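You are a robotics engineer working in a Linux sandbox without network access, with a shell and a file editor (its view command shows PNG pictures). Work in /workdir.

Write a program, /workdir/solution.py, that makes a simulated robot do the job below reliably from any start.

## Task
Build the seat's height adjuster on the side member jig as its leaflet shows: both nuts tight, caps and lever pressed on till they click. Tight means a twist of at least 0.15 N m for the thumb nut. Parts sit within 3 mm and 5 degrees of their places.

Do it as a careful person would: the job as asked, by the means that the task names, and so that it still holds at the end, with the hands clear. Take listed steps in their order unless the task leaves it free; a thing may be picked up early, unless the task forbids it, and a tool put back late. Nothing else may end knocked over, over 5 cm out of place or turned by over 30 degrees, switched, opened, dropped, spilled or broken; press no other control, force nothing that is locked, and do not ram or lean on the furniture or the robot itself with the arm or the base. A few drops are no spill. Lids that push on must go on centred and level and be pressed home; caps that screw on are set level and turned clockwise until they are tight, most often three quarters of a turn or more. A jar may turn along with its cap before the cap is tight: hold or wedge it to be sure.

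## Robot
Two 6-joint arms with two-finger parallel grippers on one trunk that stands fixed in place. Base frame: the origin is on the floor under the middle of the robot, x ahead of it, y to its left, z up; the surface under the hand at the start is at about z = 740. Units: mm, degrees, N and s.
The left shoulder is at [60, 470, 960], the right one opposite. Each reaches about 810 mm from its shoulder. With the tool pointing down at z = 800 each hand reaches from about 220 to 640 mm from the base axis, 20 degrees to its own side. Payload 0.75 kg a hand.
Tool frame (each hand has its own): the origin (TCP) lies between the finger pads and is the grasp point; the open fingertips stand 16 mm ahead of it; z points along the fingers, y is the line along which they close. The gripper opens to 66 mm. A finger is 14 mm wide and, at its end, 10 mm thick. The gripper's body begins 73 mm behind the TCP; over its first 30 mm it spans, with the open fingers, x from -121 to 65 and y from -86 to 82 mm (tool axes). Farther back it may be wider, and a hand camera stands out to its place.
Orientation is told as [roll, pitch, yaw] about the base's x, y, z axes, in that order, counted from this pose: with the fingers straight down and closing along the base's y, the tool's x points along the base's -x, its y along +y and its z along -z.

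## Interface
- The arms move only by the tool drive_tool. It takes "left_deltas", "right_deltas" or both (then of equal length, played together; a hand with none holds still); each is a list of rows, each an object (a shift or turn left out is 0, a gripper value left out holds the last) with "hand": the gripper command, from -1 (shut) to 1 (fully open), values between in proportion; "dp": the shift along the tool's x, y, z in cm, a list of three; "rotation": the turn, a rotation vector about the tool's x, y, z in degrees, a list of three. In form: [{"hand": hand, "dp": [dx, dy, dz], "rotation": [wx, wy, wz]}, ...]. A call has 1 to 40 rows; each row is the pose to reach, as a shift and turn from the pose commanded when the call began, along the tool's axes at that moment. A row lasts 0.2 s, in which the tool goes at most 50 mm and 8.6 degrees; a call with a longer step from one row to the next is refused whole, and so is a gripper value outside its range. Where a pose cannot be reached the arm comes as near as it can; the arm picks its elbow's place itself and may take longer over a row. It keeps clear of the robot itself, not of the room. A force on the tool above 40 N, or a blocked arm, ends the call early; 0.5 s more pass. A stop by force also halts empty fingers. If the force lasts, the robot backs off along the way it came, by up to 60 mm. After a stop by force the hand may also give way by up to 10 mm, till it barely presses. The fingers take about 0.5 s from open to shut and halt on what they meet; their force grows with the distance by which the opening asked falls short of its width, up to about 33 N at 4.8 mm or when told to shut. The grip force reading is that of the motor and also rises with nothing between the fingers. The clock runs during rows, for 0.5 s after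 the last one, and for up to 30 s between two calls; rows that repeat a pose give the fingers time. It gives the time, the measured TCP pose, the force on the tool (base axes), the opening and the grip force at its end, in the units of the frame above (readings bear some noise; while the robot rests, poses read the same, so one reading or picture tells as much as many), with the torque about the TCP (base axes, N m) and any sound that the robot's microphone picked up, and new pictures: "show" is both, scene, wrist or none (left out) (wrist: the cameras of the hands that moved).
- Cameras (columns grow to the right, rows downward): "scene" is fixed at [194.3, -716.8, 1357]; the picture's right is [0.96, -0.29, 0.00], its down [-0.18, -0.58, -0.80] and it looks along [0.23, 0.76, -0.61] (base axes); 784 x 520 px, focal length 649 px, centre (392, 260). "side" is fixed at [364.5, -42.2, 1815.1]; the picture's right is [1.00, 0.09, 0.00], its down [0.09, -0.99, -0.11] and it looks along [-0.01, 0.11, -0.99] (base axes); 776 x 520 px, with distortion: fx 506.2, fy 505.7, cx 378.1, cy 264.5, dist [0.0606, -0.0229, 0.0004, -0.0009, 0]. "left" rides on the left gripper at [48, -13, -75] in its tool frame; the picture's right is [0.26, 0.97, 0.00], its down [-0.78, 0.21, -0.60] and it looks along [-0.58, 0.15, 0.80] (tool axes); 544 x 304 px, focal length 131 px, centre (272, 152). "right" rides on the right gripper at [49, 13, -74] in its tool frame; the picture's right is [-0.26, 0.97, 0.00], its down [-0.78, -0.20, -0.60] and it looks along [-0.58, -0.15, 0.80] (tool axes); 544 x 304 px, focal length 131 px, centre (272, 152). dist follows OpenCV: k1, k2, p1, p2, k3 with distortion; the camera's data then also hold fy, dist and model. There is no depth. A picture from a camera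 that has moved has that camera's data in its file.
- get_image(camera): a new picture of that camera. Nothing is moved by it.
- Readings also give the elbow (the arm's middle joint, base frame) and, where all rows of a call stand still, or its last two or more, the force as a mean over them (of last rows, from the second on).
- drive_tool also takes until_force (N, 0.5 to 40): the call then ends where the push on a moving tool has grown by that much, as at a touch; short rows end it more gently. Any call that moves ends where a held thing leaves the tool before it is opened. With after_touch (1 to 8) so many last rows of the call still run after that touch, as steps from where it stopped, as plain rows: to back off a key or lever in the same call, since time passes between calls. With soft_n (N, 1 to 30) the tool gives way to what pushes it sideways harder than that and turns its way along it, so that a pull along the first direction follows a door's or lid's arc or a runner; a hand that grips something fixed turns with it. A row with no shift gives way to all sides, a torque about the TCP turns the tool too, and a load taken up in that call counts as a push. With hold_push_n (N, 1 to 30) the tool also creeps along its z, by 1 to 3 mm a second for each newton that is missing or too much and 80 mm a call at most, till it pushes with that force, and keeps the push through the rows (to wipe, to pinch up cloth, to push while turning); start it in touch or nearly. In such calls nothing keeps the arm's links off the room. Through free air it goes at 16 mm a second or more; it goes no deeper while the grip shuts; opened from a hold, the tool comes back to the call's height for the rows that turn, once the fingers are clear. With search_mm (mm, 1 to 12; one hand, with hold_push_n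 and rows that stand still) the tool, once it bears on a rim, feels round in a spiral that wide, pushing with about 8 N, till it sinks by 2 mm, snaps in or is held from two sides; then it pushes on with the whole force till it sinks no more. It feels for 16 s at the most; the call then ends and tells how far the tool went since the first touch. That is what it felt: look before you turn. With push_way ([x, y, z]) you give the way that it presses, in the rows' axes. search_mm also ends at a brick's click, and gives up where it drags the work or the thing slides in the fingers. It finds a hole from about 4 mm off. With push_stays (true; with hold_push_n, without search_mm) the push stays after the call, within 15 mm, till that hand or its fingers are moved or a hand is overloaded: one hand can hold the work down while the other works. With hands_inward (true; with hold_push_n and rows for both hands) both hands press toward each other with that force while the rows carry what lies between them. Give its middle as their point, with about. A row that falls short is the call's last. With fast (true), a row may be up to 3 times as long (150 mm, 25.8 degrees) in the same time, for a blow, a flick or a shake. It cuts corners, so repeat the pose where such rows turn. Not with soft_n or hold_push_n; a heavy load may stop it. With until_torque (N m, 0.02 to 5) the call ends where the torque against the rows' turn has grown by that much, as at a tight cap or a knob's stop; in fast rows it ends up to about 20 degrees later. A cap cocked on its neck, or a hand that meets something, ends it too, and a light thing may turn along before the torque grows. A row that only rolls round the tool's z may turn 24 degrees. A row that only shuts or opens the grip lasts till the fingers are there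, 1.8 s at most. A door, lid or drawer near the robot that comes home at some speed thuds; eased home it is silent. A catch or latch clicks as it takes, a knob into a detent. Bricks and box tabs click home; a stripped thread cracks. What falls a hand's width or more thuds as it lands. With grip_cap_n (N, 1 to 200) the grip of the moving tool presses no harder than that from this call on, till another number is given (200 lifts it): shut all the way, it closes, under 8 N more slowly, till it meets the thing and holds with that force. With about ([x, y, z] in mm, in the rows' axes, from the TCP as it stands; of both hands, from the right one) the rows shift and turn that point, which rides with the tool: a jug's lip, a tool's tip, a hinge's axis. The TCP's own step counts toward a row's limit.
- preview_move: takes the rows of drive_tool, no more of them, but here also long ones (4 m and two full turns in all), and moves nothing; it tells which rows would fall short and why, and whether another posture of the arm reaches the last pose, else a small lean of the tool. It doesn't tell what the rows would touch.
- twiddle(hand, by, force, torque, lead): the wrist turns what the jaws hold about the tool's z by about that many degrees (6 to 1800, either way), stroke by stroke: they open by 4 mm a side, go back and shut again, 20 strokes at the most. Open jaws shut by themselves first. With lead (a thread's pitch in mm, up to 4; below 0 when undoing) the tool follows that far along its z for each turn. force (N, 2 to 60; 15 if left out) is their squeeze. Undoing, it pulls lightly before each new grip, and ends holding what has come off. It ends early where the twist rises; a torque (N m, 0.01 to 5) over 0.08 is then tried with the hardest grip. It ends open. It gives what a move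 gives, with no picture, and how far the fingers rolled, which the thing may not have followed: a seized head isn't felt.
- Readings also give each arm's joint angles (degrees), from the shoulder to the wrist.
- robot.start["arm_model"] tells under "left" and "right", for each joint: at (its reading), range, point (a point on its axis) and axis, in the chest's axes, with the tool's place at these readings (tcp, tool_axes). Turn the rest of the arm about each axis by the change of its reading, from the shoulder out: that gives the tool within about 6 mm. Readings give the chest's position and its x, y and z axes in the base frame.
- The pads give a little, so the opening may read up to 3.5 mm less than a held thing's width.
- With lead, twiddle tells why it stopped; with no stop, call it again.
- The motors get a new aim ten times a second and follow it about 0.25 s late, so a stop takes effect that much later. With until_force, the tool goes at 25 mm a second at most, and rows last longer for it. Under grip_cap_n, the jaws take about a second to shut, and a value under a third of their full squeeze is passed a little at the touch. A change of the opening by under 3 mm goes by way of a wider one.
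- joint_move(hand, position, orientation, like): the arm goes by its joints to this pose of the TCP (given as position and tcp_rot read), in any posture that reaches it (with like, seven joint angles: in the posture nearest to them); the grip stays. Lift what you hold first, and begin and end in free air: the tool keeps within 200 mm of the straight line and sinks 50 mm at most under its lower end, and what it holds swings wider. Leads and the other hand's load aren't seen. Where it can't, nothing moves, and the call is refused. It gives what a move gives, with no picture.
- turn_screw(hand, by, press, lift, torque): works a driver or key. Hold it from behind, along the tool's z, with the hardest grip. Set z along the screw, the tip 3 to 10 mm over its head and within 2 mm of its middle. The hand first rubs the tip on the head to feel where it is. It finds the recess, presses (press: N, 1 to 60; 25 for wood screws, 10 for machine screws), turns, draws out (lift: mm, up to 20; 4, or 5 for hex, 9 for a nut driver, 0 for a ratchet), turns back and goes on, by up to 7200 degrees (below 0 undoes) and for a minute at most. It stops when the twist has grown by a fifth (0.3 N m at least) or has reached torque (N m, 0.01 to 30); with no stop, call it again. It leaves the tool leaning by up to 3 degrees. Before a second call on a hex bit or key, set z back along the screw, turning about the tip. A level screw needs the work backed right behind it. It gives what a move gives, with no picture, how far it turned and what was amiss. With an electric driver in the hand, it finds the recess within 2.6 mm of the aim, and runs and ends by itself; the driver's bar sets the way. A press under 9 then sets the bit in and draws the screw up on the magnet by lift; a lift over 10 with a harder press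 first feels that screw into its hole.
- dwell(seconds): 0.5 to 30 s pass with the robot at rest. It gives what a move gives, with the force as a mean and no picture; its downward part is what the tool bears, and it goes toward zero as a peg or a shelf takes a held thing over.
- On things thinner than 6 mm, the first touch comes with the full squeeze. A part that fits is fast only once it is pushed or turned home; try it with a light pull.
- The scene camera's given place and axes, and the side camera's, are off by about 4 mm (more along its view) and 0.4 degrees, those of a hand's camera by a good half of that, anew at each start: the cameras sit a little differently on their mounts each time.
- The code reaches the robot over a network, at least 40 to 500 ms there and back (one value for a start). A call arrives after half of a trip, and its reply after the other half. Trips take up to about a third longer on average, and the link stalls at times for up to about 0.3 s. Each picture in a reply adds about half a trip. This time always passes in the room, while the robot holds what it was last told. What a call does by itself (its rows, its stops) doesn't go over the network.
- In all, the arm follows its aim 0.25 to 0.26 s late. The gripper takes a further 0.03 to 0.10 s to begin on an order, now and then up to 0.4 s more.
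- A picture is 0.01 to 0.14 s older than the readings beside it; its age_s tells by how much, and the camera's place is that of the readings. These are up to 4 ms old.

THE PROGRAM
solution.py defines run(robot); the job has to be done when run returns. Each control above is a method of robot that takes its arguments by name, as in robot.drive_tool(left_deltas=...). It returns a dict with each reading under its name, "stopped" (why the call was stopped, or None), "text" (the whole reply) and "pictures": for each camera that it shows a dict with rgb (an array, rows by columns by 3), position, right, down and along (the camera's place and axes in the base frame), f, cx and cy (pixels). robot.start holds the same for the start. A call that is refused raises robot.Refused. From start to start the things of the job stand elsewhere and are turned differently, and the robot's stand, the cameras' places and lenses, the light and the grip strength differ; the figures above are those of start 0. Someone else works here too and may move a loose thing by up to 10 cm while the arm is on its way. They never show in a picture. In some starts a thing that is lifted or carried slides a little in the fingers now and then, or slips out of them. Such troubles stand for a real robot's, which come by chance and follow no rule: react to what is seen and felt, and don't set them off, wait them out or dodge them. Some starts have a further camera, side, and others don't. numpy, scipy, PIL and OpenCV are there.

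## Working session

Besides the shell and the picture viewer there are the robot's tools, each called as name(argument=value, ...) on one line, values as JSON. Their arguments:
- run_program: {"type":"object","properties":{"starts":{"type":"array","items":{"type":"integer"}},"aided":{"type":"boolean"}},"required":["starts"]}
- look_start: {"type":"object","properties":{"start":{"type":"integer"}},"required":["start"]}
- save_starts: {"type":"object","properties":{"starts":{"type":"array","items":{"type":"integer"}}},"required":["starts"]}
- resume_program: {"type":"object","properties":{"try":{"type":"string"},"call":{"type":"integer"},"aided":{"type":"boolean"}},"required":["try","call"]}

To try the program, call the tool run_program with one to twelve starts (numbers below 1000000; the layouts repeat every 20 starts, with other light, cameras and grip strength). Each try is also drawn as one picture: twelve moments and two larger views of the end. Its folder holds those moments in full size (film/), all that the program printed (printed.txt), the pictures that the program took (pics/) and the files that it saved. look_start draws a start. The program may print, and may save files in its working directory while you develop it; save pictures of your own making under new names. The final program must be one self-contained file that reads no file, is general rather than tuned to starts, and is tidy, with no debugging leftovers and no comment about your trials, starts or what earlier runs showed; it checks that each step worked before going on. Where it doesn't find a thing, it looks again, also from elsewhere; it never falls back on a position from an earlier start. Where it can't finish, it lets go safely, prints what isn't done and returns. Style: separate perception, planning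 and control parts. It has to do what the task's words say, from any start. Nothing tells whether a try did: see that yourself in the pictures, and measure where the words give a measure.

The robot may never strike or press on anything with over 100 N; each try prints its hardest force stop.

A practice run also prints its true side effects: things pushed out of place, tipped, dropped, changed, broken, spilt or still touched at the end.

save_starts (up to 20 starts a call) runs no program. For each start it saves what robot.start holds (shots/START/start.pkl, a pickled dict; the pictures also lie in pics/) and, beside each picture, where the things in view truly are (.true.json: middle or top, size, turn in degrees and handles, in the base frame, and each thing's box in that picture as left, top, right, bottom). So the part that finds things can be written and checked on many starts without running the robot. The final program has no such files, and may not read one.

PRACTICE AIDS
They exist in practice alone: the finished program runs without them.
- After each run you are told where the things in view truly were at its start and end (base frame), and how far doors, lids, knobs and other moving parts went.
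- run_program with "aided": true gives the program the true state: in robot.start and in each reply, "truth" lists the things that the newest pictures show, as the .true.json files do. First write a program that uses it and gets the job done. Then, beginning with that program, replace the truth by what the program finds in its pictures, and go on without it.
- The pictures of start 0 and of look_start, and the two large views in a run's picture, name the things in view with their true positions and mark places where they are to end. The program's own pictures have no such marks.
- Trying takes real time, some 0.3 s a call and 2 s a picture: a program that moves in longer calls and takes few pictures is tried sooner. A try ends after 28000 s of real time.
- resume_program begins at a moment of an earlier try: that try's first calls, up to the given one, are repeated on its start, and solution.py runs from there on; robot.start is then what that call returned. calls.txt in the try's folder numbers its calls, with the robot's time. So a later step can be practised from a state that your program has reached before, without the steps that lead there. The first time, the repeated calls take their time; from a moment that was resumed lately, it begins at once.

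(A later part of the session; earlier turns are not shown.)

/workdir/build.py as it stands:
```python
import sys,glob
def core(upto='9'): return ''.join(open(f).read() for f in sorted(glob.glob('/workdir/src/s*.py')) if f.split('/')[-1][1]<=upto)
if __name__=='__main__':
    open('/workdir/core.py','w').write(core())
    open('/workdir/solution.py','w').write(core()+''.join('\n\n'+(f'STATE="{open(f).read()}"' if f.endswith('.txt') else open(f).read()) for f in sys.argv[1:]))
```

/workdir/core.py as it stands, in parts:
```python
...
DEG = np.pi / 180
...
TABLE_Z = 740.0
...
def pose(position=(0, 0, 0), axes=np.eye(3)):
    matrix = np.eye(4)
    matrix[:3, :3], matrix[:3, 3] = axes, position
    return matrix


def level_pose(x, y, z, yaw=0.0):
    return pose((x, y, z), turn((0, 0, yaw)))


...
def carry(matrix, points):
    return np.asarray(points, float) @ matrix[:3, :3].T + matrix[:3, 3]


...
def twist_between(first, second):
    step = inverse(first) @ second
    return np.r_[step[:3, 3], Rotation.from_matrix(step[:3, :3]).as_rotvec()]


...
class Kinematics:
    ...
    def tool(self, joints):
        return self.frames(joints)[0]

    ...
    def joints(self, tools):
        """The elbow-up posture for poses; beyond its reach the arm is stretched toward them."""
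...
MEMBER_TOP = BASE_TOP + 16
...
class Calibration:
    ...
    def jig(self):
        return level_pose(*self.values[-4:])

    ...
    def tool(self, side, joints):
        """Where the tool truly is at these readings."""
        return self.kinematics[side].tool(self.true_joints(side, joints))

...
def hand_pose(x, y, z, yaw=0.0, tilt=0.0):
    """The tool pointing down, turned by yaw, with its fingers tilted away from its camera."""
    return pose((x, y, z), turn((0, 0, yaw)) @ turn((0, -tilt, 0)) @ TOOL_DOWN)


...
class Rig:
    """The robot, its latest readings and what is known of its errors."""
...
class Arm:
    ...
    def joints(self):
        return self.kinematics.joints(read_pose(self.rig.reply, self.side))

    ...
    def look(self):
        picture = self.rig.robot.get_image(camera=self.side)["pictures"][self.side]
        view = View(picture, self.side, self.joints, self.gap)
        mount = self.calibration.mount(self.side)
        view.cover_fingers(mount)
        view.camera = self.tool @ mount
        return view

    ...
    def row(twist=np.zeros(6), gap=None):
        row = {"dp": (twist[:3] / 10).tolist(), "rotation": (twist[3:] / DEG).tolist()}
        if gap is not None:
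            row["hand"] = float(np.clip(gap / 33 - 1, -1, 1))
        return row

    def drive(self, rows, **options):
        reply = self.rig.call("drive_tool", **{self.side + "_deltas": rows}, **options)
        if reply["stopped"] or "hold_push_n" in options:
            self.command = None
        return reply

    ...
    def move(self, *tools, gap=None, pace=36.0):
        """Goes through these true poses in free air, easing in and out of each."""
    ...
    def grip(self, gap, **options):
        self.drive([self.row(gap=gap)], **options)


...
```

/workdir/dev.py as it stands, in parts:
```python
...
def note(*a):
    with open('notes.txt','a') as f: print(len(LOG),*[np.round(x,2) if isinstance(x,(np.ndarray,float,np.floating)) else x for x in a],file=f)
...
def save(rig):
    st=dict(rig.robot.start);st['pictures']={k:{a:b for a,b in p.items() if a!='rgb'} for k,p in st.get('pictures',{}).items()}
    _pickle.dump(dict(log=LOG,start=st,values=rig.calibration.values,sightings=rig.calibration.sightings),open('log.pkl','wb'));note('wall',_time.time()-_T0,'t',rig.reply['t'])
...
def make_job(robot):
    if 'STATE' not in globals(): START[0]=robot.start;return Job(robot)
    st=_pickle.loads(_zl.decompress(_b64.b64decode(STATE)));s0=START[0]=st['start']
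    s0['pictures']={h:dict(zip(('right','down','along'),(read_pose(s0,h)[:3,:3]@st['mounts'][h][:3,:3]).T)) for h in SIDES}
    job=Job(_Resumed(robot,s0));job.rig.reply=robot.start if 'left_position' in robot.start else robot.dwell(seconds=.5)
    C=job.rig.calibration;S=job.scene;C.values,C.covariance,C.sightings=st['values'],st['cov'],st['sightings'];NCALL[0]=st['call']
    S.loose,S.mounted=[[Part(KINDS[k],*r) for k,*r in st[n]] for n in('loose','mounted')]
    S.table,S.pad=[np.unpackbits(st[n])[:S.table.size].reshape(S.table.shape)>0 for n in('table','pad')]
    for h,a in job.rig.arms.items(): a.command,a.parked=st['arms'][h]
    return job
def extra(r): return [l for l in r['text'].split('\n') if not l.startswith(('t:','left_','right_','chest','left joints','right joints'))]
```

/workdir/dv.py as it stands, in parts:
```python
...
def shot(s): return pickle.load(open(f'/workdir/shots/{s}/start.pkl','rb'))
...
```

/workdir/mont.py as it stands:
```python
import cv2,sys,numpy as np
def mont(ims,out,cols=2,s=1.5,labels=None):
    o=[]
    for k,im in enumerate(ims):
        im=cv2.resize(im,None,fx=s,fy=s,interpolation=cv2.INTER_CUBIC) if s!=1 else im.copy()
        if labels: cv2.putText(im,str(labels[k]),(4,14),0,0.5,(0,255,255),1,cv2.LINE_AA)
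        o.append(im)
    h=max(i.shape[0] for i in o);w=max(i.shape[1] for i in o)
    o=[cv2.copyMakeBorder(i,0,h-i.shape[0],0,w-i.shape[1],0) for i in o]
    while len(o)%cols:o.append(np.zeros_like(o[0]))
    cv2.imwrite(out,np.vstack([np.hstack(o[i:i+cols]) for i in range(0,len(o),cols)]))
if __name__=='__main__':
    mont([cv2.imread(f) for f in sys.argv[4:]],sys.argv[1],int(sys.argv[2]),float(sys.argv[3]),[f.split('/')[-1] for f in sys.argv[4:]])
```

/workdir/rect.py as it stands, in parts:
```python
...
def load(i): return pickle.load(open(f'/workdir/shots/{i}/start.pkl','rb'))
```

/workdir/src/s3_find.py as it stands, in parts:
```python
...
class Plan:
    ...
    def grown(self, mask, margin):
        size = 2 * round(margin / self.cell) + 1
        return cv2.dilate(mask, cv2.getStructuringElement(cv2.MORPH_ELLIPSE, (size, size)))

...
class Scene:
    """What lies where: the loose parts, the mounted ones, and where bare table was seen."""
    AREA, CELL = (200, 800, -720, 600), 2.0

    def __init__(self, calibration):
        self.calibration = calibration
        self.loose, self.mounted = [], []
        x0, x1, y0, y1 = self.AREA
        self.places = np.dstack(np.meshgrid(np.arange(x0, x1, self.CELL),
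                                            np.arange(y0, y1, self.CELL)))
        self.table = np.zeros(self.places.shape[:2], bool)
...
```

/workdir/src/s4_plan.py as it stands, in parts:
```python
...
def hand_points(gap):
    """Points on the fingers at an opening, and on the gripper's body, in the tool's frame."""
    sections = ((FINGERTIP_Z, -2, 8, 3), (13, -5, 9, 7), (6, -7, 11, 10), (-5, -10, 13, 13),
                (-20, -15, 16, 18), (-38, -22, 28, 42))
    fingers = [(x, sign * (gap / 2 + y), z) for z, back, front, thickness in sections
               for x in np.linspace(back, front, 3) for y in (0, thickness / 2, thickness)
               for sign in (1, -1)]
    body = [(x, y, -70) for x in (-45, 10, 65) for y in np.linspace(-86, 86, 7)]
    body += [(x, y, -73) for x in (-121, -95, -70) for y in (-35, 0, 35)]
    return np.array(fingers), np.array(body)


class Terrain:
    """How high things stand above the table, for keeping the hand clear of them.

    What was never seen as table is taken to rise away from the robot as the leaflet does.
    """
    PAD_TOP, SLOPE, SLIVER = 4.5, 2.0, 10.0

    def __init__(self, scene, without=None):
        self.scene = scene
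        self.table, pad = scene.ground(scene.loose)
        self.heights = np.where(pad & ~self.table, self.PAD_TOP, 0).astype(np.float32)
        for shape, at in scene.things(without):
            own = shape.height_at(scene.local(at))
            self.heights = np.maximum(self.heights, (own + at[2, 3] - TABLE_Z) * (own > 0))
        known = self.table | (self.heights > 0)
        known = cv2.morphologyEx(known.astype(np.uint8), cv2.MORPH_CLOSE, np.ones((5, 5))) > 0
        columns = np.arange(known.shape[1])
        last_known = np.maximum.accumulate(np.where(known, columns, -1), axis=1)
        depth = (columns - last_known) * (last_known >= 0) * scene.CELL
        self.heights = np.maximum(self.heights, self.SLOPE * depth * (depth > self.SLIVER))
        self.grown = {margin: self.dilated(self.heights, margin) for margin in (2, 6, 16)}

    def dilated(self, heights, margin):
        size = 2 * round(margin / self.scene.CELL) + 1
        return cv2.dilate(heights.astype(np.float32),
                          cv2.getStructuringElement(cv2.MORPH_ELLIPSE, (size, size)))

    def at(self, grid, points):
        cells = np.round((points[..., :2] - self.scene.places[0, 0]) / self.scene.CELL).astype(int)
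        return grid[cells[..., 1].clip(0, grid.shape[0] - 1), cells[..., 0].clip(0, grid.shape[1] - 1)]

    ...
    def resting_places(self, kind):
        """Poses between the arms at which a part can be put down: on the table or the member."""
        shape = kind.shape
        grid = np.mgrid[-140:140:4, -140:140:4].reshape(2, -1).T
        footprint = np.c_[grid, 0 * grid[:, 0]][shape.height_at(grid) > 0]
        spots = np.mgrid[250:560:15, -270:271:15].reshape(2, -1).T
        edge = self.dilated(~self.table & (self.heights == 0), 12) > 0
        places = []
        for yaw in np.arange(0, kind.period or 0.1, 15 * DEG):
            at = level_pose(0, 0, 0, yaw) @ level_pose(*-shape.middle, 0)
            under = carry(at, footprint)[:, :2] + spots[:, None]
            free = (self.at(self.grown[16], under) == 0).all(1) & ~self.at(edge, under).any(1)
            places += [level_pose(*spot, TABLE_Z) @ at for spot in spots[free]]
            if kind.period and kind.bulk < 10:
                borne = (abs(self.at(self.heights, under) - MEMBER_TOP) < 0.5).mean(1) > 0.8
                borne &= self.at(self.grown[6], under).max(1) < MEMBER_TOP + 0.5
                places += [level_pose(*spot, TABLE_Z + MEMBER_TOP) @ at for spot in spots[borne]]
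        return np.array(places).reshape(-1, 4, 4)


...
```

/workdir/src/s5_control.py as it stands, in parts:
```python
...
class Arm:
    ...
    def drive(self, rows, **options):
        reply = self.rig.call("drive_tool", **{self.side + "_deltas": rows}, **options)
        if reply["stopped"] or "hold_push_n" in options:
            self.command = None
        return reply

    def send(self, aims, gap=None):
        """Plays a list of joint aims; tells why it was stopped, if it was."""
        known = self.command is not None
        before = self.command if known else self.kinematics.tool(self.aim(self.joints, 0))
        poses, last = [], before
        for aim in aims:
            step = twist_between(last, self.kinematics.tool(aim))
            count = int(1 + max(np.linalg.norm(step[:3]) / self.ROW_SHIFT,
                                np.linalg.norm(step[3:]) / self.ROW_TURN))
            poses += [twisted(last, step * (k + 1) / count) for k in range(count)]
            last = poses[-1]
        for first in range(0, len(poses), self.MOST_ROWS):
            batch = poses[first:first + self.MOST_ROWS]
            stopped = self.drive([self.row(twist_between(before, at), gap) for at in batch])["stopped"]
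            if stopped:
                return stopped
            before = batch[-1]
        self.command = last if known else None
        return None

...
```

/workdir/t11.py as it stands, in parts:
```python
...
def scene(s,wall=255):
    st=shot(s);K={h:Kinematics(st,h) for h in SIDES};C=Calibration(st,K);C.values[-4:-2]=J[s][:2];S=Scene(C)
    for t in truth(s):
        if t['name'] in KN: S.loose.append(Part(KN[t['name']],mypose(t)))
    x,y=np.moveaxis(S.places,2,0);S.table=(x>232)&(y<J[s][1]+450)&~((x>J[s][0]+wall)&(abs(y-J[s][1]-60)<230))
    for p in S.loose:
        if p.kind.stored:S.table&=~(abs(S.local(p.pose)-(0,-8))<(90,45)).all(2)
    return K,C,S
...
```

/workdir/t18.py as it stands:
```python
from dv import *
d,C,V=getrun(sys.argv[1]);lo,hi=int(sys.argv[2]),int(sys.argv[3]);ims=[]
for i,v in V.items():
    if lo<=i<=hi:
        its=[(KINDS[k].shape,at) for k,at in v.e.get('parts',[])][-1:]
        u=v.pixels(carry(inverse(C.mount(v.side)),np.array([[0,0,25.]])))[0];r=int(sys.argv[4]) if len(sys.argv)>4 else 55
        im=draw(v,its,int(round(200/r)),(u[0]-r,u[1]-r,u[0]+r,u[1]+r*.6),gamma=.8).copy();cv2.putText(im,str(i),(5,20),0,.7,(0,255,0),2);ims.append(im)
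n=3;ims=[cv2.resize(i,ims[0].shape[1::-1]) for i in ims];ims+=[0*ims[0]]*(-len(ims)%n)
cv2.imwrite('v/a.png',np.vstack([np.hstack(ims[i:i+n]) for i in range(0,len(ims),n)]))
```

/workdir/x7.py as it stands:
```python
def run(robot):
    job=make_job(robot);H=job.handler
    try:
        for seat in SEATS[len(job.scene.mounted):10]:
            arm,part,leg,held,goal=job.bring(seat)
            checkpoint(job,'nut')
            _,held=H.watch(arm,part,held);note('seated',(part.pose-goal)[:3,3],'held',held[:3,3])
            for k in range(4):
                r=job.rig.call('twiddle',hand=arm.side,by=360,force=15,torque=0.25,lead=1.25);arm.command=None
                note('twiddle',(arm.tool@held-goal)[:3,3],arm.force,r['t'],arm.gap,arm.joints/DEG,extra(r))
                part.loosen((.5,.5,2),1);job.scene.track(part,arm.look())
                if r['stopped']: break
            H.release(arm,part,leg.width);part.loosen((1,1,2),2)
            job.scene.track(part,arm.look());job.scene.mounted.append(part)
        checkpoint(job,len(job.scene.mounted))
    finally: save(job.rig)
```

View /workdir/v/a.png

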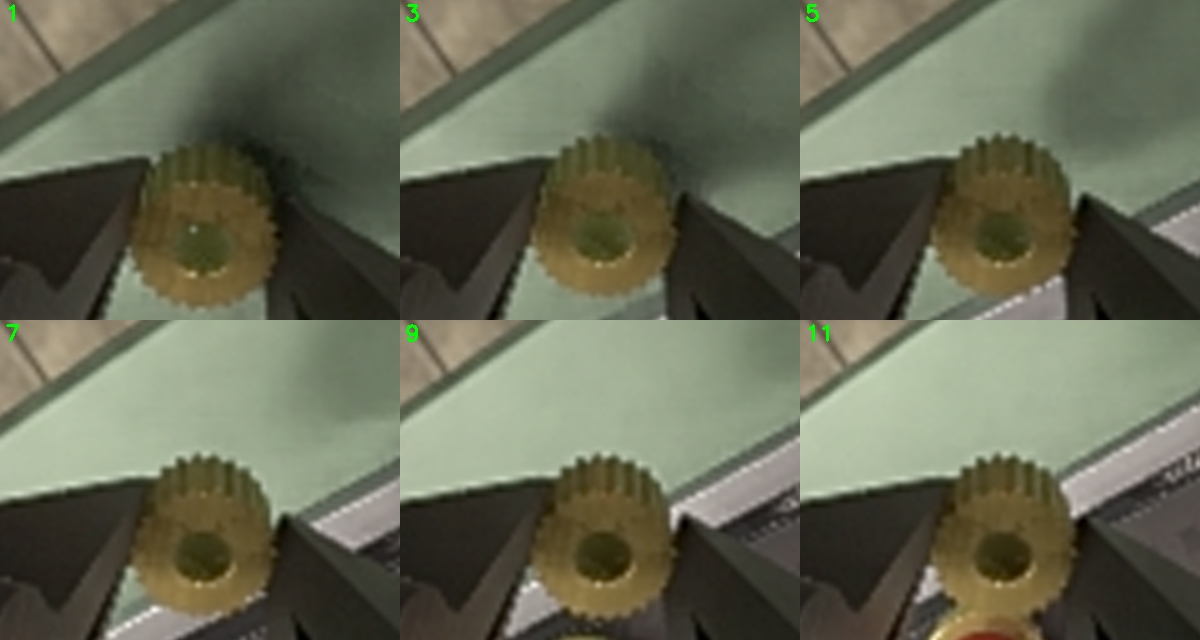

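```bash
cd /workdir && python3 - <<'EOF'
import pickle,numpy as np
np.set_printoptions(precision=1,suppress=True,linewidth=200)
d=pickle.load(open('/workdir/runs/015_start0/log.pkl','rb'))
for i,e in enumerate(d['log']):
    if e['kind']=='call' and i>7:
        r=e['reply'];h='left' if i>12 else 'right';print(i,r['t'],r[h+'_position'],r[h+'_wrist_force'],r[h+'_joint angles'],r[h+'_elbow'],np.array([x['dp'] for x in e['args'].get(h+'_deltas',[])][-3:]).ravel()*10)
print(np.array([x['dp']+x['rotation'] for x in d['log'][27]['args']['left_deltas']])*[10,10,10,1,1,1])
EOF
```

```text
9 412.4 [253.6, -27.2, 767.8] [-4.9, -10.7, 3.1] [64.6, 43.1, 0.0, 81.9, 5.2, 58.4, 17.4] [165.2, -245.3, 1137.4] [-4.8 -0.2  0.9 -6.2 -0.6  4.8 -6.2 -0.6  4.8]
10 413.4 [253.9, -27.0, 766.8] [-3.1, -7.3, 6.1] [64.5, 43.2, 0.0, 81.8, 5.2, 58.3, 17.2] [166.9, -245.3, 1138.8] [-1.  -0.   3.5 -1.  -0.   3.5]
11 414.4 [254.4, -26.4, 765.6] [-3.0, -3.8, 3.6] [64.5, 43.4, 0.0, 81.7, 5.3, 58.1, 17.2] [170.6, -246.7, 1135.0] [0. 0. 0.]
12 415.9 [254.7, -26.1, 792.2] [-0.4, -0.4, -5.7] [64.5, 40.7, 0.0, 81.0, 5.1, 61.7, 17.4] [163.5, -253.7, 1149.5] [ -3.7   5.  -42.2  -2.8   5.3 -49.6  -2.8   5.3 -49.6]
13 420.9 [360.9, 484.1, 956.8] [2.0, 0.6, -0.7] [-1.2, -8.2, 0.0, 119.5, -2.5, 67.1, -2.9] [75.5, 470.8, 1266.2] []
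14 425.9 [272.2, -56.8, 846.6] [-4.9, 17.3, -0.2] [69.3, 48.2, 0.0, 55.1, -3.8, 73.1, 22.8] [152.9, 222.2, 1116.2] [  69.3 -538.8   76.8   71.5 -552.8   78.5   71.5 -552.8   78.5]
16 429.4 [251.5, -35.0, 778.6] [1.2, -1.6, 2.7] [70.6, 47.8, 0.0, 70.0, -4.3, 58.7, 24.7] [147.1, 221.2, 1118.9] [28.4 -3.1 35.8 38.1 -1.6 70.9 38.1 -1.6 70.9]
18 431.5 [251.4, -36.3, 765.0] [-4.4, 10.2, 6.8] [70.6, 49.5, 0.0, 69.6, -4.2, 57.6, 24.6] [149.1, 218.7, 1110.3] [-3.  -2.2 10.9 -2.4 -2.3 14.6 -2.4 -2.3 14.6]
19 432.9 [251.4, -36.5, 764.9] [-7.3, 18.1, 8.6] [70.6, 49.5, 0.0, 69.5, -4.2, 57.6, 24.5] [149.1, 218.7, 1110.3] [-0.2  1.3 -1.6  0.3  1.3  2.   0.3  1.3  2. ]
20 434.3 [251.8, -37.4, 765.1] [-3.0, 5.0, 7.8] [70.6, 49.7, 0.0, 69.2, -4.0, 57.7, 24.2] [149.8, 217.4, 1107.4] [-0.6  0.4 -2.2 -0.2  0.4  1.3 -0.2  0.4  1.3]
21 435.6 [251.9, -37.4, 765.1] [0.5, -5.7, 6.9] [70.6, 49.6, 0.0, 69.2, -4.2, 57.6, 24.5] [149.8, 217.4, 1107.4] [3.4 1.4 0.1 3.7 1.3 3.6 3.7 1.3 3.6]
22 437.0 [251.8, -36.3, 765.1] [0.3, -2.9, 8.6] [70.6, 49.6, 0.0, 69.3, -4.2, 57.9, 24.6] [149.8, 217.4, 1107.4] [-0.   0.1 -3.5  0.3  0.   0.   0.3  0.   0. ]
23 438.4 [251.7, -36.4, 765.1] [0.5, -4.5, 8.3] [70.6, 49.6, 0.0, 69.3, -4.3, 57.8, 24.7] [149.8, 217.4, 1107.4] [-0.1 -0.6 -3.5  0.2 -0.7 -0.   0.2 -0.7 -0. ]
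24 439.8 [251.7, -36.4, 765.1] [0.1, 1.2, 9.6] [70.6, 49.6, 0.0, 69.3, -4.1, 57.8, 24.5] [149.8, 217.4, 1107.4] [-0.5  0.4 -3.5 -0.2  0.3  0.  -0.2  0.3  0. ]
25 440.8 [253.4, -35.8, 764.9] [1.3, 0.1, 7.1] [70.4, 49.6, 0.0, 69.3, -4.3, 57.8, 24.6] [149.8, 217.4, 1107.4] [0. 0. 0.]
27 443.8 [323.2, -3.9, 864.6] [4.9, -10.8, 0.6] [62.3, 41.1, 0.0, 65.0, -3.7, 70.6, 15.4] [173.0, 259.1, 1150.6] [-64.4 198.1 -81.2 -63.7 197.8 -72.6 -63.7 197.8 -72.6]
[[ -11.5   -1.1  -42.5    0.6   -2.1   -0.2]
 [ -14.6   -1.5  -54.8    0.8   -2.6   -0.3]
 [ -15.3   -0.4  -73.9    0.7   -2.6   -0.4]
 [ -16.7    1.5 -107.9    0.6   -2.6   -0.6]
 [ -17.4    2.6 -127.     0.6   -2.6   -0.7]
 [ -19.3   19.3 -122.     0.3   -2.2   -0.9]
 [ -25.    38.9 -120.8    0.2   -2.1   -1. ]
 [ -33.2   67.5 -118.9   -0.1   -2.1   -1. ]
 [ -40.6  102.2  -98.3   -0.7   -0.1   -1. ]
 [ -50.6  137.1  -96.5   -0.9   -0.1   -1.1]
 [ -58.8  165.7  -95.2   -1.    -0.    -1.2]
 [ -64.3  185.3  -94.3   -1.1    0.    -1.2]
 [ -68.1  198.5  -93.7   -1.1    0.1   -1.2]
 [ -64.4  198.1  -81.2   -1.1    0.5   -1.2]
 [ -63.7  197.8  -72.6   -1.1    0.5   -1.1]
 [ -63.7  197.8  -72.6   -1.1    0.5   -1.1]]
```

View /workdir/runs/016_start0/film/00_441s.png

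```text
The path /workdir/runs/016_start0/film/00_441s.png does not exist. Please provide a valid path.
```

```bash
cd /workdir && cat > x8.py <<'EOF'
def run(robot):
    rig=Rig(robot);arm=rig.arms['left'];arm.move(hand_pose(300,100,950));cur=arm.command
    import re
    for gap in(66,36,10):
      arm.grip(gap)
      for yaw in(0,-48,-90,-135):
        o=[]
        for x in(150,180,200,215,230,245,260,275,290):
            r=robot.preview_move(left_deltas=[arm.row(twist_between(cur,hand_pose(x,0,z,yaw*DEG)),gap) for z in(900,740)])
            m=re.findall(r'short by ([\d.]+)',r['text']);o.append((x,m))
        note(gap,yaw,o)
    note(r['text'])
    for y in(-100,100,200,300,400,500):
        r=robot.preview_move(left_deltas=[arm.row(twist_between(cur,hand_pose(195,y,z,0)),gap) for z in(900,740)]);note(y,r['text'][:300])
EOF
python3 build.py dev.py x8.py
```

```text
(no output)
```

run_program(starts=[0])

```text
start 0: the program ran to its end; ended at 18 s after 119 calls; force stops 0; side effects: none; picture: runs/017_start0/film.png
truly, at the start (base frame, mm): pivot bush middle [364.0, 300.0, 745.0], turned 172.0 degrees; pivot bush middle [306.0, 288.0, 745.0], turned -123.0 degrees; front link middle [505.0, 277.0, 755.0], turned -79.0 degrees; toothed link middle [537.0, 100.0, 755.0], turned -79.0 degrees; ratchet unit middle [524.0, -85.0, 760.0], turned -94.0 degrees; retaining cap middle [277.0, 397.0, 747.0], turned 39.0 degrees; retaining cap middle [333.0, 370.0, 747.0], turned -93.0 degrees; retaining cap middle [380.0, 247.0, 747.0], turned 2.0 degrees; retaining cap middle [255.0, 311.0, 747.0], turned -93.0 degrees; thumb nut middle [398.0, -147.0, 748.0], turned -121.0 degrees; thumb nut middle [354.0, -314.0, 748.0], turned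 51.0 degrees; height lever middle [569.0, -170.0, 748.0], turned -13.0 degrees; hub cap middle [317.0, -188.0, 747.0], turned -75.0 degrees; link pad middle [523.0, 182.0, 746.0], turned -79.0 degrees; height adjuster leaflet middle [725.0, 135.0, 873.0], turned -90.0 degrees
truly, at the end (base frame, mm): pivot bush middle [364.0, 300.0, 745.0], turned 172.0 degrees; pivot bush middle [306.0, 288.0, 745.0], turned -123.0 degrees; front link middle [505.0, 277.0, 755.0], turned -79.0 degrees; toothed link middle [537.0, 100.0, 755.0], turned -79.0 degrees; ratchet unit middle [524.0, -85.0, 760.0], turned -94.0 degrees; retaining cap middle [277.0, 397.0, 747.0], turned 39.0 degrees; retaining cap middle [333.0, 370.0, 747.0], turned -93.0 degrees; retaining cap middle [380.0, 247.0, 747.0], turned 2.0 degrees; retaining cap middle [255.0, 311.0, 747.0], turned -93.0 degrees; thumb nut middle [398.0, -147.0, 748.0], turned -121.0 degrees; thumb nut middle [354.0, -314.0, 748.0], turned 51.0 degrees; height lever middle [569.0, -170.0, 748.0], turned -13.0 degrees; hub cap middle [317.0, -188.0, 747.0], turned -75.0 degrees; link pad middle [523.0, 182.0, 746.0], turned -79.0 degrees; height adjuster leaflet middle [725.0, 135.0, 873.0], turned -90.0 degrees
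```

View /workdir/start0/pics/000_side.png

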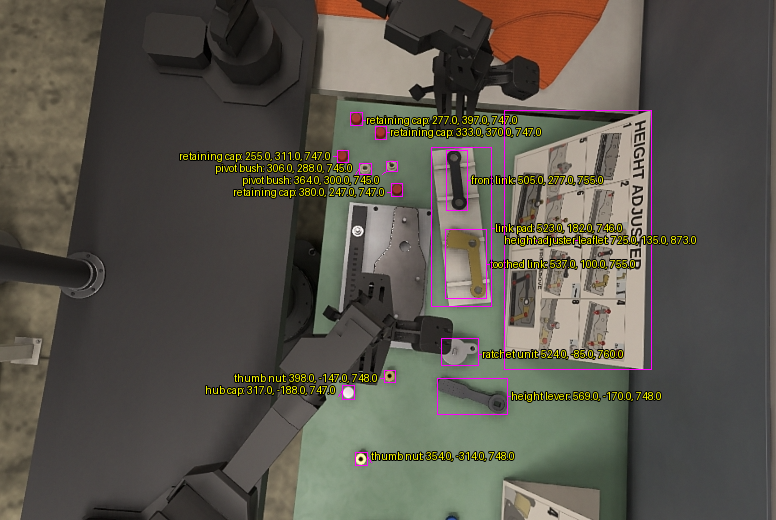

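```bash
cd /workdir && cat runs/017_start0/notes.txt; python3 - <<'EOF'
from dv import *
for s in (0,3,8,9):
    st=shot(s)
    print(s,st['chest position'],{k:np.round(p['position']) for k,p in st['pictures'].items()})
st=shot(0)
def ray(c,u,v):
    p=st['pictures'][c];d=np.array(p['right'])*(u-p['cx'])/p['f']+np.array(p['down'])*(v-p['cy'])/p['f']+np.array(p['along']);return np.array(p['position']),d
for c,u,v in[('side',312,100),('side',300,230),('side',283,340),('side',268,480),('scene',240,240),('scene',285,480)]:
    o,d=ray(c,u,v);print(c,[np.round(o+d*(z-o[2])/d[2]) for z in(740,800,833)])
EOF
```

```text
3 66 0 [(150, ['115.0']), (180, ['115.0']), (200, ['54.0']), (215, ['27.0']), (230, ['27.0']), (245, []), (260, []), (275, []), (290, ['40.0'])]
3 66 -48 [(150, ['113.0']), (180, ['113.0']), (200, ['113.0']), (215, ['84.0']), (230, ['54.0']), (245, ['25.0']), (260, []), (275, []), (290, ['40.0'])]
3 66 -90 [(150, ['113.0']), (180, ['113.0']), (200, ['113.0']), (215, ['113.0']), (230, ['75.0']), (245, ['26.0']), (260, ['6.0']), (275, []), (290, ['37.0'])]
3 66 -135 [(150, ['112.0']), (180, ['112.0']), (200, ['112.0']), (215, ['83.0']), (230, ['75.0']), (245, ['24.0']), (260, ['5.0']), (275, []), (290, ['38.0'])]
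4 36 0 [(150, ['115.0']), (180, ['115.0']), (200, ['54.0']), (215, ['27.0']), (230, ['27.0']), (245, []), (260, []), (275, []), (290, ['40.0'])]
4 36 -48 [(150, ['113.0']), (180, ['113.0']), (200, ['113.0']), (215, ['77.0']), (230, ['25.0']), (245, ['25.0']), (260, []), (275, []), (290, ['40.0'])]
4 36 -90 [(150, ['113.0']), (180, ['113.0']), (200, ['113.0']), (215, ['75.0']), (230, ['32.0']), (245, ['26.0']), (260, ['6.0']), (275, []), (290, ['37.0'])]
4 36 -135 [(150, ['112.0']), (180, ['112.0']), (200, ['112.0']), (215, ['75.0']), (230, ['31.0']), (245, ['24.0']), (260, ['5.0']), (275, []), (290, ['38.0'])]
5 10 0 [(150, ['115.0']), (180, ['115.0']), (200, ['54.0']), (215, ['27.0']), (230, ['27.0']), (245, []), (260, []), (275, []), (290, ['40.0'])]
5 10 -48 [(150, ['113.0']), (180, ['113.0']), (200, ['77.0']), (215, ['53.0']), (230, ['25.0']), (245, ['25.0']), (260, []), (275, []), (290, ['40.0'])]
5 10 -90 [(150, ['113.0']), (180, ['113.0']), (200, ['75.0']), (215, ['32.0']), (230, ['32.0']), (245, ['26.0']), (260, ['6.0']), (275, []), (290, ['37.0'])]
5 10 -135 [(150, ['112.0']), (180, ['112.0']), (200, ['75.0']), (215, ['51.0']), (230, ['31.0']), (245, ['24.0']), (260, ['5.0']), (275, []), (290, ['38.0'])]
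5 left hand would fall short: row 1 (row 1: the arm would meet the other arm; short by 38.0 mm and 46.0 degrees; another posture of the arm reaches the last pose)
5 -100 left hand would fall short: row 2 (row 2: the arm would meet the robot's body; short by 52.0 mm and 0.0 degrees; no clear posture reaches the last pose from here)
5 100 left hand would fall short: row 2 (row 2: the arm would meet the robot's body; short by 54.0 mm and 0.0 degrees; no clear posture reaches the last pose from here; it does with the tool turned by [0.0, 30.0, 0.0] degrees about the base axes)
5 200 left hand would fall short: row 2 (row 2: the arm would meet the robot's body; short by 54.0 mm and 0.0 degrees; no clear posture reaches the last pose from here; it does with the tool turned by [0.0, 30.0, 0.0] degrees about the base axes)
5 300 left hand would fall short: row 2 (row 2: the arm would meet the robot's body; short by 52.0 mm and 0.0 degrees; no clear posture reaches the last pose from here; it does with the tool turned by [0.0, 30.0, 0.0] degrees about the base axes)
5 400 left hand would fall short: row 2 (row 2: the arm would meet the robot's body; short by 73.0 mm and 0.0 degrees; no clear posture reaches the last pose from here; it does with the tool turned by [0.0, 30.0, 0.0] degrees about the base axes)
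5 500 left hand would fall short: row 2 (row 2: the arm would meet the robot's body; short by 109.0 mm and 0.0 degrees; no clear posture reaches the last pose from here; it does with the tool turned by [0.0, 30.0, 0.0] degrees about the base axes)
0 [-0.1, 0.0, 960.1] {'scene': array([ 194., -717., 1357.]), 'right': array([ 302.,  -41., 1101.]), 'left': array([ 392.,  293., 1100.]), 'side': array([ 364.,  -42., 1815.])}
3 [-0.0, 0.1, 960.1] {'scene': array([ 337., -296., 1816.]), 'right': array([ 260., -163., 1155.]), 'left': array([ 287.,  106., 1119.]), 'side': array([  47.,  615., 1959.])}
8 [-0.2, 0.1, 959.9] {'scene': array([ 775.,  550., 1509.]), 'right': array([ 285., -110., 1090.]), 'left': array([ 313.,  201., 1129.]), 'side': array([  71., -124., 1776.])}
9 [0.2, -0.1, 960.2] {'scene': array([-140.,  828., 1581.]), 'right': array([ 317., -464., 1128.]), 'left': array([ 307.,  -16., 1050.]), 'side': array([-144.,   -4., 2084.])}
side [array([176., 436., 740.]), array([187., 409., 800.]), array([192., 394., 833.])]
side [array([180., 142., 740.]), array([190., 132., 800.]), array([196., 126., 833.])]
side [array([168., -95., 740.]), array([179., -92., 800.]), array([185., -90., 833.])]
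side [array([ 168., -378.,  740.]), array([ 179., -359.,  800.]), array([ 185., -349.,  833.])]
scene [array([208., 183., 740.]), array([207.,  95., 800.]), array([206.,  47., 833.])]
scene [array([ 204., -285.,  740.]), array([ 203., -327.,  800.]), array([ 203., -350.,  833.])]
```

```bash
cd /workdir
python3 - <<'EOF'
p='src/s4_plan.py';s=open(p).read()
s=s.replace('''    body = [(x, y, -70) for x in (-45, 10, 65) for y in np.linspace(-86, 86, 7)]
    body += [(x, y, -73) for x in (-121, -95, -70) for y in (-35, 0, 35)]
''','''    body = [(x, y, -71) for x in (-27, 25) for y in np.linspace(-86, 86, 7)]
    body += [(x, y, -73) for x in (-121, -95, -60, 45, 65) for y in (-32, 0, 32)]
''')
s=s.replace('''    PAD_TOP, SLOPE, SLIVER = 4.5, 2.0, 10.0
''','''    PAD_TOP, SLOPE, SLIVER = 4.5, 2.0, 10.0
    STAND_EDGE, STAND_TOP = 188.0, 100.0
''')
s=s.replace('''        self.grown = {margin''','''        self.heights[scene.places[..., 0] < self.STAND_EDGE] = self.STAND_TOP
        self.grown = {margin''')
s=s.replace("on the table or the member.","on the table or on the jig.")
s=s.replace("(self.heights == 0), 12) > 0","(self.heights == 0), 30) > 0")
a=s.index("            if kind.period and kind.bulk < 10:");b=s.index("        return np.array(places).reshape")
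s=s[:a]+'''            under = under - spots[:, None] + ledges[:, None] if False else under
'''[:0]+'''            under = carry(at, footprint)[:, :2] + ledges[:, None]
            borne = (abs(self.at(self.heights, under) - MEMBER_TOP) < 0.5).mean(1)
            free = self.at(self.grown[6], under).max(1) < MEMBER_TOP + 0.5
            places += [level_pose(*spot, TABLE_Z + MEMBER_TOP) @ at
                       for spot in ledges[free & (borne > (0.8 if kind.period else 0.99))]]
'''+s[b:]
s=s.replace('''        edge = self.dilated(''','''        ledges = [(x, y, 0) for x in (-65, 0, 15, 30, 45, 60) for y in range(-105, 125, 15)]
        ledges = carry(self.scene.calibration.jig, ledges)[:, :2]
        edge = self.dilated(''')
open(p,'w').write(s)
p='src/s3_find.py';s=open(p).read()
s=s.replace("(200, 800, -720, 600), 2.0","(180, 800, -720, 600), 2.0")
open(p,'w').write(s)
p='src/s5_control.py';s=open(p).read()
s=s.replace('''        if reply["stopped"] or "hold_push_n" in options:''','''        if reply["stopped"] or "hold_push_n" in options or "out of reach" in reply["text"]:''')
s=s.replace('''        self.command = last if known else None''','''        self.command = last if known and self.command is not None else None''')
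open(p,'w').write(s)
s=open('dev.py').read()
s=s.replace("S.table,S.pad=[np.unpackbits(st[n])[:S.table.size].reshape(S.table.shape)>0 for n in('table','pad')]",
"S.table,S.pad=[np.pad(u:=np.unpackbits(st[n]).reshape(S.table.shape[0],-1)>0,((0,0),(S.table.shape[1]-u.shape[1],0))) for n in('table','pad')]")
open('dev.py','w').write(s)
EOF
sed -n '/def resting_places/,/reshape(-1, 4, 4)/p' src/s4_plan.py; python3 build.py runs/013_start0/ck_9.txt dev.py x7.py; (timeout 500 python3 t10.py > t10.out 2>&1 &)
```

```text
    def resting_places(self, kind):
        """Poses between the arms at which a part can be put down: on the table or on the jig."""
        shape = kind.shape
        grid = np.mgrid[-140:140:4, -140:140:4].reshape(2, -1).T
        footprint = np.c_[grid, 0 * grid[:, 0]][shape.height_at(grid) > 0]
        spots = np.mgrid[250:560:15, -270:271:15].reshape(2, -1).T
        ledges = [(x, y, 0) for x in (-65, 0, 15, 30, 45, 60) for y in range(-105, 125, 15)]
        ledges = carry(self.scene.calibration.jig, ledges)[:, :2]
        edge = self.dilated(~self.table & (self.heights == 0), 30) > 0
        places = []
        for yaw in np.arange(0, kind.period or 0.1, 15 * DEG):
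            at = level_pose(0, 0, 0, yaw) @ level_pose(*-shape.middle, 0)
            under = carry(at, footprint)[:, :2] + spots[:, None]
            free = (self.at(self.grown[16], under) == 0).all(1) & ~self.at(edge, under).any(1)
            places += [level_pose(*spot, TABLE_Z) @ at for spot in spots[free]]
            under = carry(at, footprint)[:, :2] + ledges[:, None]
            borne = (abs(self.at(self.heights, under) - MEMBER_TOP) < 0.5).mean(1)
            free = self.at(self.grown[6], under).max(1) < MEMBER_TOP + 0.5
            places += [level_pose(*spot, TABLE_Z + MEMBER_TOP) @ at
                       for spot in ledges[free & (borne > (0.8 if kind.period else 0.99))]]
        return np.array(places).reshape(-1, 4, 4)
```

resume_program(try="013_start0", call=230)

```text
start 0: the program ran to its end; ended at 489 s after 33 calls; force stops 0; side effects: none; picture: runs/018_start0/film.png
truly, at the start (base frame, mm): pivot bush middle [364.0, 300.0, 745.0], turned 172.0 degrees; pivot bush middle [306.0, 288.0, 745.0], turned -123.0 degrees; front link middle [505.0, 277.0, 755.0], turned -79.0 degrees; toothed link middle [537.0, 100.0, 755.0], turned -79.0 degrees; ratchet unit middle [524.0, -85.0, 760.0], turned -94.0 degrees; retaining cap middle [277.0, 397.0, 747.0], turned 39.0 degrees; retaining cap middle [333.0, 370.0, 747.0], turned -93.0 degrees; retaining cap middle [380.0, 247.0, 747.0], turned 2.0 degrees; retaining cap middle [255.0, 311.0, 747.0], turned -93.0 degrees; thumb nut middle [398.0, -147.0, 748.0], turned -121.0 degrees; thumb nut middle [354.0, -314.0, 748.0], turned 51.0 degrees; height lever middle [569.0, -170.0, 748.0], turned -13.0 degrees; hub cap middle [317.0, -188.0, 747.0], turned -75.0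 degrees; link pad middle [523.0, 182.0, 746.0], turned -79.0 degrees; height adjuster leaflet middle [725.0, 135.0, 873.0], turned -90.0 degrees
truly, at the end (base frame, mm): front link middle [352.0, 161.0, 771.0], turned 18.0 degrees; toothed link middle [356.0, -18.0, 771.0], turned -162.0 degrees; ratchet unit middle [400.0, 42.0, 786.0], turned -90.0 degrees; retaining cap middle [305.0, 145.0, 783.0], turned -21.0 degrees; retaining cap middle [305.0, -55.0, 783.0], turned -152.0 degrees; retaining cap middle [400.0, -25.0, 783.0], turned -58.0 degrees; retaining cap middle [400.0, 175.0, 783.0], turned -140.0 degrees; thumb nut middle [436.0, 54.0, 811.0], turned 66.0 degrees; thumb nut middle [354.0, -314.0, 748.0], turned 51.0 degrees; height lever middle [569.0, -170.0, 748.0], turned -13.0 degrees; hub cap middle [317.0, -188.0, 747.0], turned -75.0 degrees; link pad middle [523.0, 182.0, 746.0], turned -79.0 degrees; gear middle [380.0, -680.0, 754.0], turned 90.0 degrees; knurled nut middle [545.0, -420.0, 748.0], turned 90.0 degrees; gearbox cover middle [549.0, -510.0, 748.0], turned -90.0 degrees; height adjuster leaflet middle [725.0, 135.0, 873.0], turned -90.0 degrees
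```

```bash
cd /workdir && cat runs/018_start0/notes.txt; python3 t18.py 018_start0 15 100 50; cat t10.out
```

```text
0 nut on the far stud right cost 5.58 tilt 0.0 True
2   track 1 thumb nut True 0.92 0.75 [ 0.03  0.   -0.23] [-0.  0.  0.] z -0.4 gap 66.1
4   track 3 thumb nut True 0.85 0.8 [-0.34  0.29 -0.46] [ 0.   -0.02 -0.  ] z -0.86 gap 35.8
5    approach 0 [0.6  1.   0.09] 1.17
7   track 6 thumb nut True 0.81 0.54 [-0.09  0.23 -0.19] [ 0.1  -1.16  0.  ] z -1.05 gap 20.0
9   track 8 thumb nut True 0.91 0.53 [-0.03 -0.11 -0.66] [-1.41 -2.82  0.  ] z 36.1 gap 20.0
13 nut on the far stud left cost 1.08 tilt 3.0 False
16   track 15 thumb nut True 0.84 0.76 [1.28 0.05 0.12] [-0. -0. -0.] z 26.12 gap 66.1
18   track 17 thumb nut True 0.76 0.81 [-0.06  0.05  0.07] [ 0.   -0.01 -0.  ] z 26.19 gap 36.7
19    approach 0 [-0.02  0.47 -0.26] 0.47
21   track 20 thumb nut True 0.75 0.52 [-0.01 -0.3   0.02] [-0.06 -0.21  0.  ] z 26.21 gap 20.0
23   track 22 thumb nut True 0.77 0.54 [ 0.04 -0.   -0.13] [-0.2   0.08 -0.  ] z 74.65 gap 20.0
23 jig 187 0.88 [ 0.07 -0.74  0.01]
23 miss [-0.36  2.43 19.72] [-0.25 -0.08  0.3 ] held [ 1.52 -0.32 22.78]
24    approach 0 [ 0.16 -0.22  0.28] 0.27
24 entry [-0.16  0.22 13.22]
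25 in [0.34 0.06 8.32] wanted 5 [ 2.5 -1.7 12. ]
26 down [ 0.61 -0.17  8.01] [ 0.2  0.1 18.9] []
26 CHECKPOINT nut call 256
27   track 26 thumb nut True 0.79 0.54 [ 0.3   0.01 -0.01] [0.19 0.43 0.  ] z 62.92 gap 20.0
27 seated [ 0.83 -0.37  7.99] held [ 1.22 -0.31 22.81]
28 twiddle [ 1.83 -0.64  8.01] [-0.1  0.9  0. ] 485.3 20.4 [-49.62  60.48  46.51   3.7   70.26 175.13] ['fingers rolled: 206.0', 'strokes: 6', 'stopped: the arm has no room for the strokes']
29   track 28 thumb nut True 0.75 0.52 [-0.06  0.36  0.56] [ 0.02 -1.19 -0.  ] z 63.49 gap 20.4
33   track 32 thumb nut True 0.94 0.8 [ 0.97 -0.3   0.74] [-0.7  -2.75 -0.  ] z 64.24 gap 29.0
33 CHECKPOINT 10 call 263
33 wall 60.96 t 488.8
0 56 pi:l18 pi:l0 to:l24mr12 fr:l0 re:l18 re:l8 re:l12 re:l8 ra:r24 th:r0ml3 th:r0ml0 he:r12ml0 hu:r18 q5 42 13s
1 118 pi:l12 pi:l0 to:l22/18ml8 fr:l8 re:l12 re:l0 re:l3 re:l0 ra:r12tl9 th:r0tl3 th:r0tl0 he:r0tl0 hu:l18 q5 43 16s
2 59 pi:l16 pi:FAIL to:l24mr18 fr:l0 re:r6 re:l0 re:l12 re:l0 ra:r30 th:r0ml3 th:r9 he:r9ml0 hu:r18 q5 42 12s
3 -35 pi:l0tr0 pi:l3 to:l37/35mr18 fr:l12 re:l0tr0 re:l3 re:l0tr0 re:l0 ra:r12 th:r6 th:r3 he:r18 hu:r9 q5 41 9s
4 -187 pi:r0 pi:l0tr6 to:r13/12 fr:l35tr3 re:r12 re:l0tr6 re:r18 re:l24 ra:r3 th:r0 th:r0 he:r0 hu:r0 q5 29 9s
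5 55 pi:l12 pi:l0 to:l24mr12 fr:l0 re:l12 re:l0 re:l12 re:l0 ra:r18 th:l6 th:r9 he:r6ml0 hu:r18 q5 43 9s
6 58 pi:l18 pi:l0 to:l24mr18 fr:l0 re:l16 re:l0 re:l12 re:l0 ra:r30 th:r0ml3 th:r0ml0 he:r6ml0 hu:r18 q5 42 11s
7 112 pi:l12 pi:l0 to:l11/8 fr:l3 re:l12 re:l0 re:l6 re:l0 ra:l44 th:r0tl3 th:r0tl0 he:r24tl3 hu:r0tl3 q5 41 15s
```

View /workdir/v/a.png

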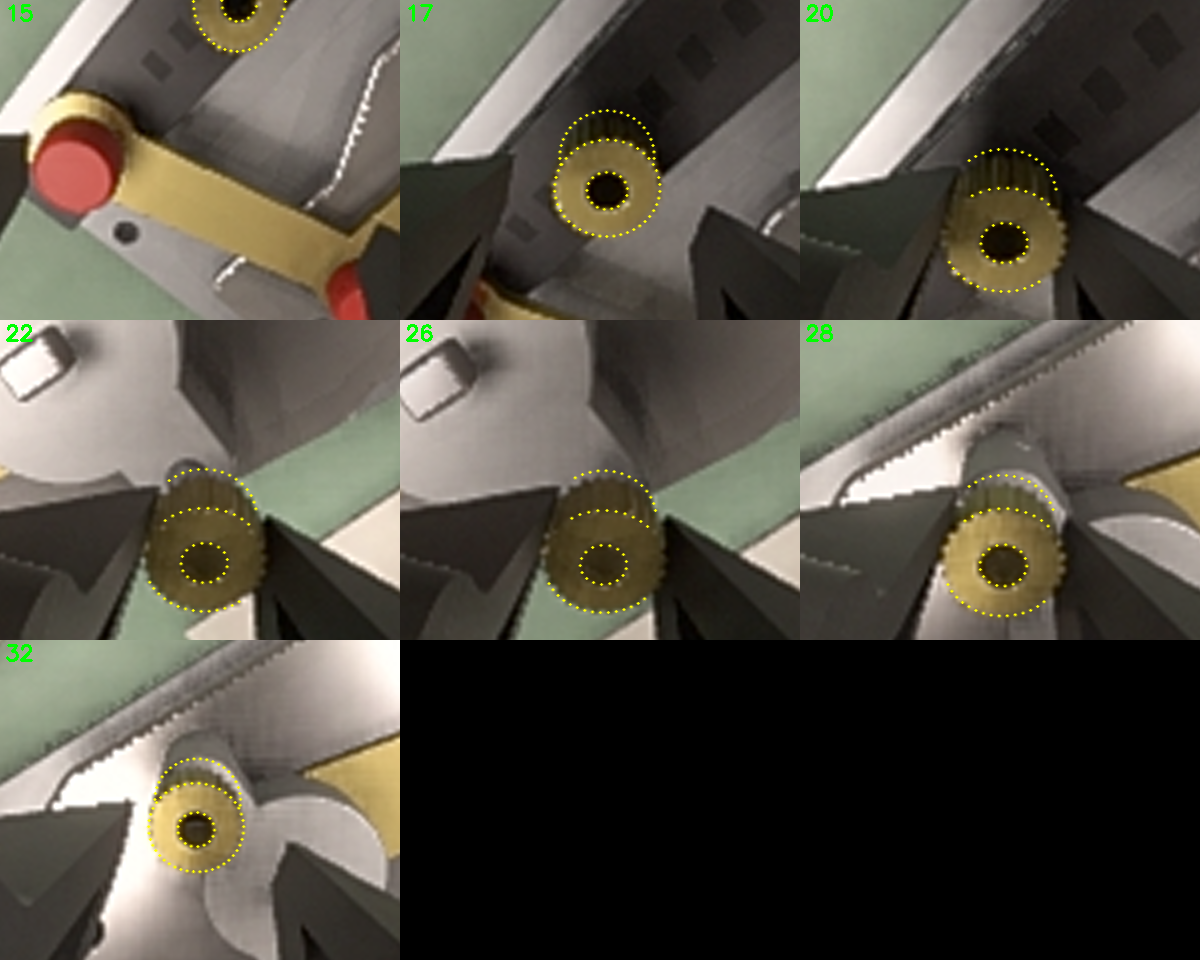

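```bash
cd /workdir && python3 - <<'EOF'
import pickle,numpy as np
for n,h,idx in(('018_start0','left',(25,27)),('014_start0','right',(20,22))):
  d=pickle.load(open(f'/workdir/runs/{n}/log.pkl','rb'))
  for i in idx:
    r=d['log'][i]['reply'];print('\n'.join(l for l in r['text'].split('\n') if not l.startswith(('chest',{'left':'right','right':'left'}[h]))));print()
EOF
cat t10.out | tail -12
```

```text
t: 441.0
left_position: [434.7, 48.5, 824.1]
left_tcp_rot: [3.1, -4.0, -47.1]
left_wrist_force: [0.2, 0.1, 18.9]
left_ft_torque: [0.25, 0.36, 0.07]
left_finger_gap: 20.0
left_gripper_force: 32.9
left_joint angles: [49.5, 48.6, 0.0, 58.9, -3.5, 68.6, 3.6]
left_elbow: [232.0, 268.2, 1113.0]
left joints allow a turn about the tool's z of: [170.0, -170.0]

t: 485.3
left_position: [433.8, 49.2, 824.0]
left_tcp_rot: [-3.3, 3.0, 134.0]
left_wrist_force: [-0.1, 0.9, 0.0]
left_ft_torque: [-0.32, 0.11, 0.04]
left_finger_gap: 20.4
left_gripper_force: 16.7
left_joint angles: [49.6, 49.2, 0.0, 57.7, -3.7, 70.2, -175.1]
left_elbow: [235.6, 265.4, 1110.7]
fingers rolled: 206.0
strokes: 6
stopped: the arm has no room for the strokes

t: 436.4
right_position: [413.2, 29.0, 828.2]
right_tcp_rot: [-2.3, -19.6, 136.9]
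right_wrist_force: [10.3, 10.2, 10.8]
right_ft_torque: [-0.35, 0.23, 0.11]
right_finger_gap: 19.8
right_gripper_force: 32.6
right_joint angles: [48.5, 65.8, 0.0, 26.6, 19.6, 84.9, -89.4]
right_elbow: [257.7, -247.5, 1029.8]
right joints allow a turn about the tool's z of: [260.0, -80.0]

t: 456.6
right_position: [392.7, 38.6, 833.6]
right_tcp_rot: [-17.6, 9.6, -112.1]
right_wrist_force: [4.1, 4.4, 2.2]
right_mean force: [4.59, 5.2, 2.39]
right_ft_torque: [-0.11, 0.18, 0.03]
right_finger_gap: 0.0
right_gripper_force: 0.1
right_joint angles: [50.5, 62.0, 0.0, 33.2, 19.9, 81.6, 158.6]
right_elbow: [245.8, -244.6, 1050.2]
fingers rolled: 240.0
strokes: 2
stopped: the grip shut on nothing

0 56 pi:l18 pi:l0 to:l24mr12 fr:l0 re:l18 re:l8 re:l12 re:l8 ra:r24 th:r0ml3 th:r0ml0 he:r12ml0 hu:r18 q5 42 13s
1 118 pi:l12 pi:l0 to:l22/18ml8 fr:l8 re:l12 re:l0 re:l3 re:l0 ra:r12tl9 th:r0tl3 th:r0tl0 he:r0tl0 hu:l18 q5 43 16s
2 59 pi:l16 pi:FAIL to:l24mr18 fr:l0 re:r6 re:l0 re:l12 re:l0 ra:r30 th:r0ml3 th:r9 he:r9ml0 hu:r18 q5 42 12s
3 -35 pi:l0tr0 pi:l3 to:l37/35mr18 fr:l12 re:l0tr0 re:l3 re:l0tr0 re:l0 ra:r12 th:r6 th:r3 he:r18 hu:r9 q5 41 9s
4 -187 pi:r0 pi:l0tr6 to:r13/12 fr:l35tr3 re:r12 re:l0tr6 re:r18 re:l24 ra:r3 th:r0 th:r0 he:r0 hu:r0 q5 29 9s
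5 55 pi:l12 pi:l0 to:l24mr12 fr:l0 re:l12 re:l0 re:l12 re:l0 ra:r18 th:l6 th:r9 he:r6ml0 hu:r18 q5 43 9s
6 58 pi:l18 pi:l0 to:l24mr18 fr:l0 re:l16 re:l0 re:l12 re:l0 ra:r30 th:r0ml3 th:r0ml0 he:r6ml0 hu:r18 q5 42 11s
7 112 pi:l12 pi:l0 to:l11/8 fr:l3 re:l12 re:l0 re:l6 re:l0 ra:l44 th:r0tl3 th:r0tl0 he:r24tl3 hu:r0tl3 q5 41 15s
8 54 pi:r6 pi:l0 to:l24mr18 fr:l0 re:l18 re:l0 re:l12 re:l8 ra:r30 th:r0ml3 th:r0ml0 he:r6ml0 hu:r18 q5 41 12s
9 -131 pi:r8 pi:l18 to:r13/12 fr:l24 re:r8 re:l12 re:l3mr0 re:l9 ra:r0 th:r0 th:r6 he:r0 hu:r0 q5 39 7s
```

```bash
cd /workdir && cat > x8.py <<'EOF'
def run(robot):
    job=make_job(robot);rig=job.rig;arm=rig.arms['left'];arm.command=None
    def roll(to,step=22,**o):
        a=to*DEG-arm.joints[5];n=int(abs(a)/(step*DEG))+1
        r=arm.drive([arm.row(np.array([0,0,0,0,0,a*(k+1)/n])) for k in range(n)],**o)
        note('roll',to,arm.joints[5]/DEG,arm.tool[:3,3],arm.force,r['left_ft_torque'],arm.gap,r['t'],extra(r));return r['stopped']
    try:
        note(arm.tool[:3,3])
        roll(150,hold_push_n=6,until_torque=.3)
        for k in range(9):
            arm.grip(29);arm.move(pose(arm.tool[:3,3],arm.tool[:3,:3]),pace=8) if 0 else None
            roll(-150);arm.look();arm.grip(0)
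            if roll(150,hold_push_n=3,until_torque=.3): break
            arm.look()
        arm.grip(29);arm.look()
    finally: save(job.rig)
EOF
python3 build.py runs/018_start0/ck_nut.txt dev.py x8.py
```

```text
(no output)
```

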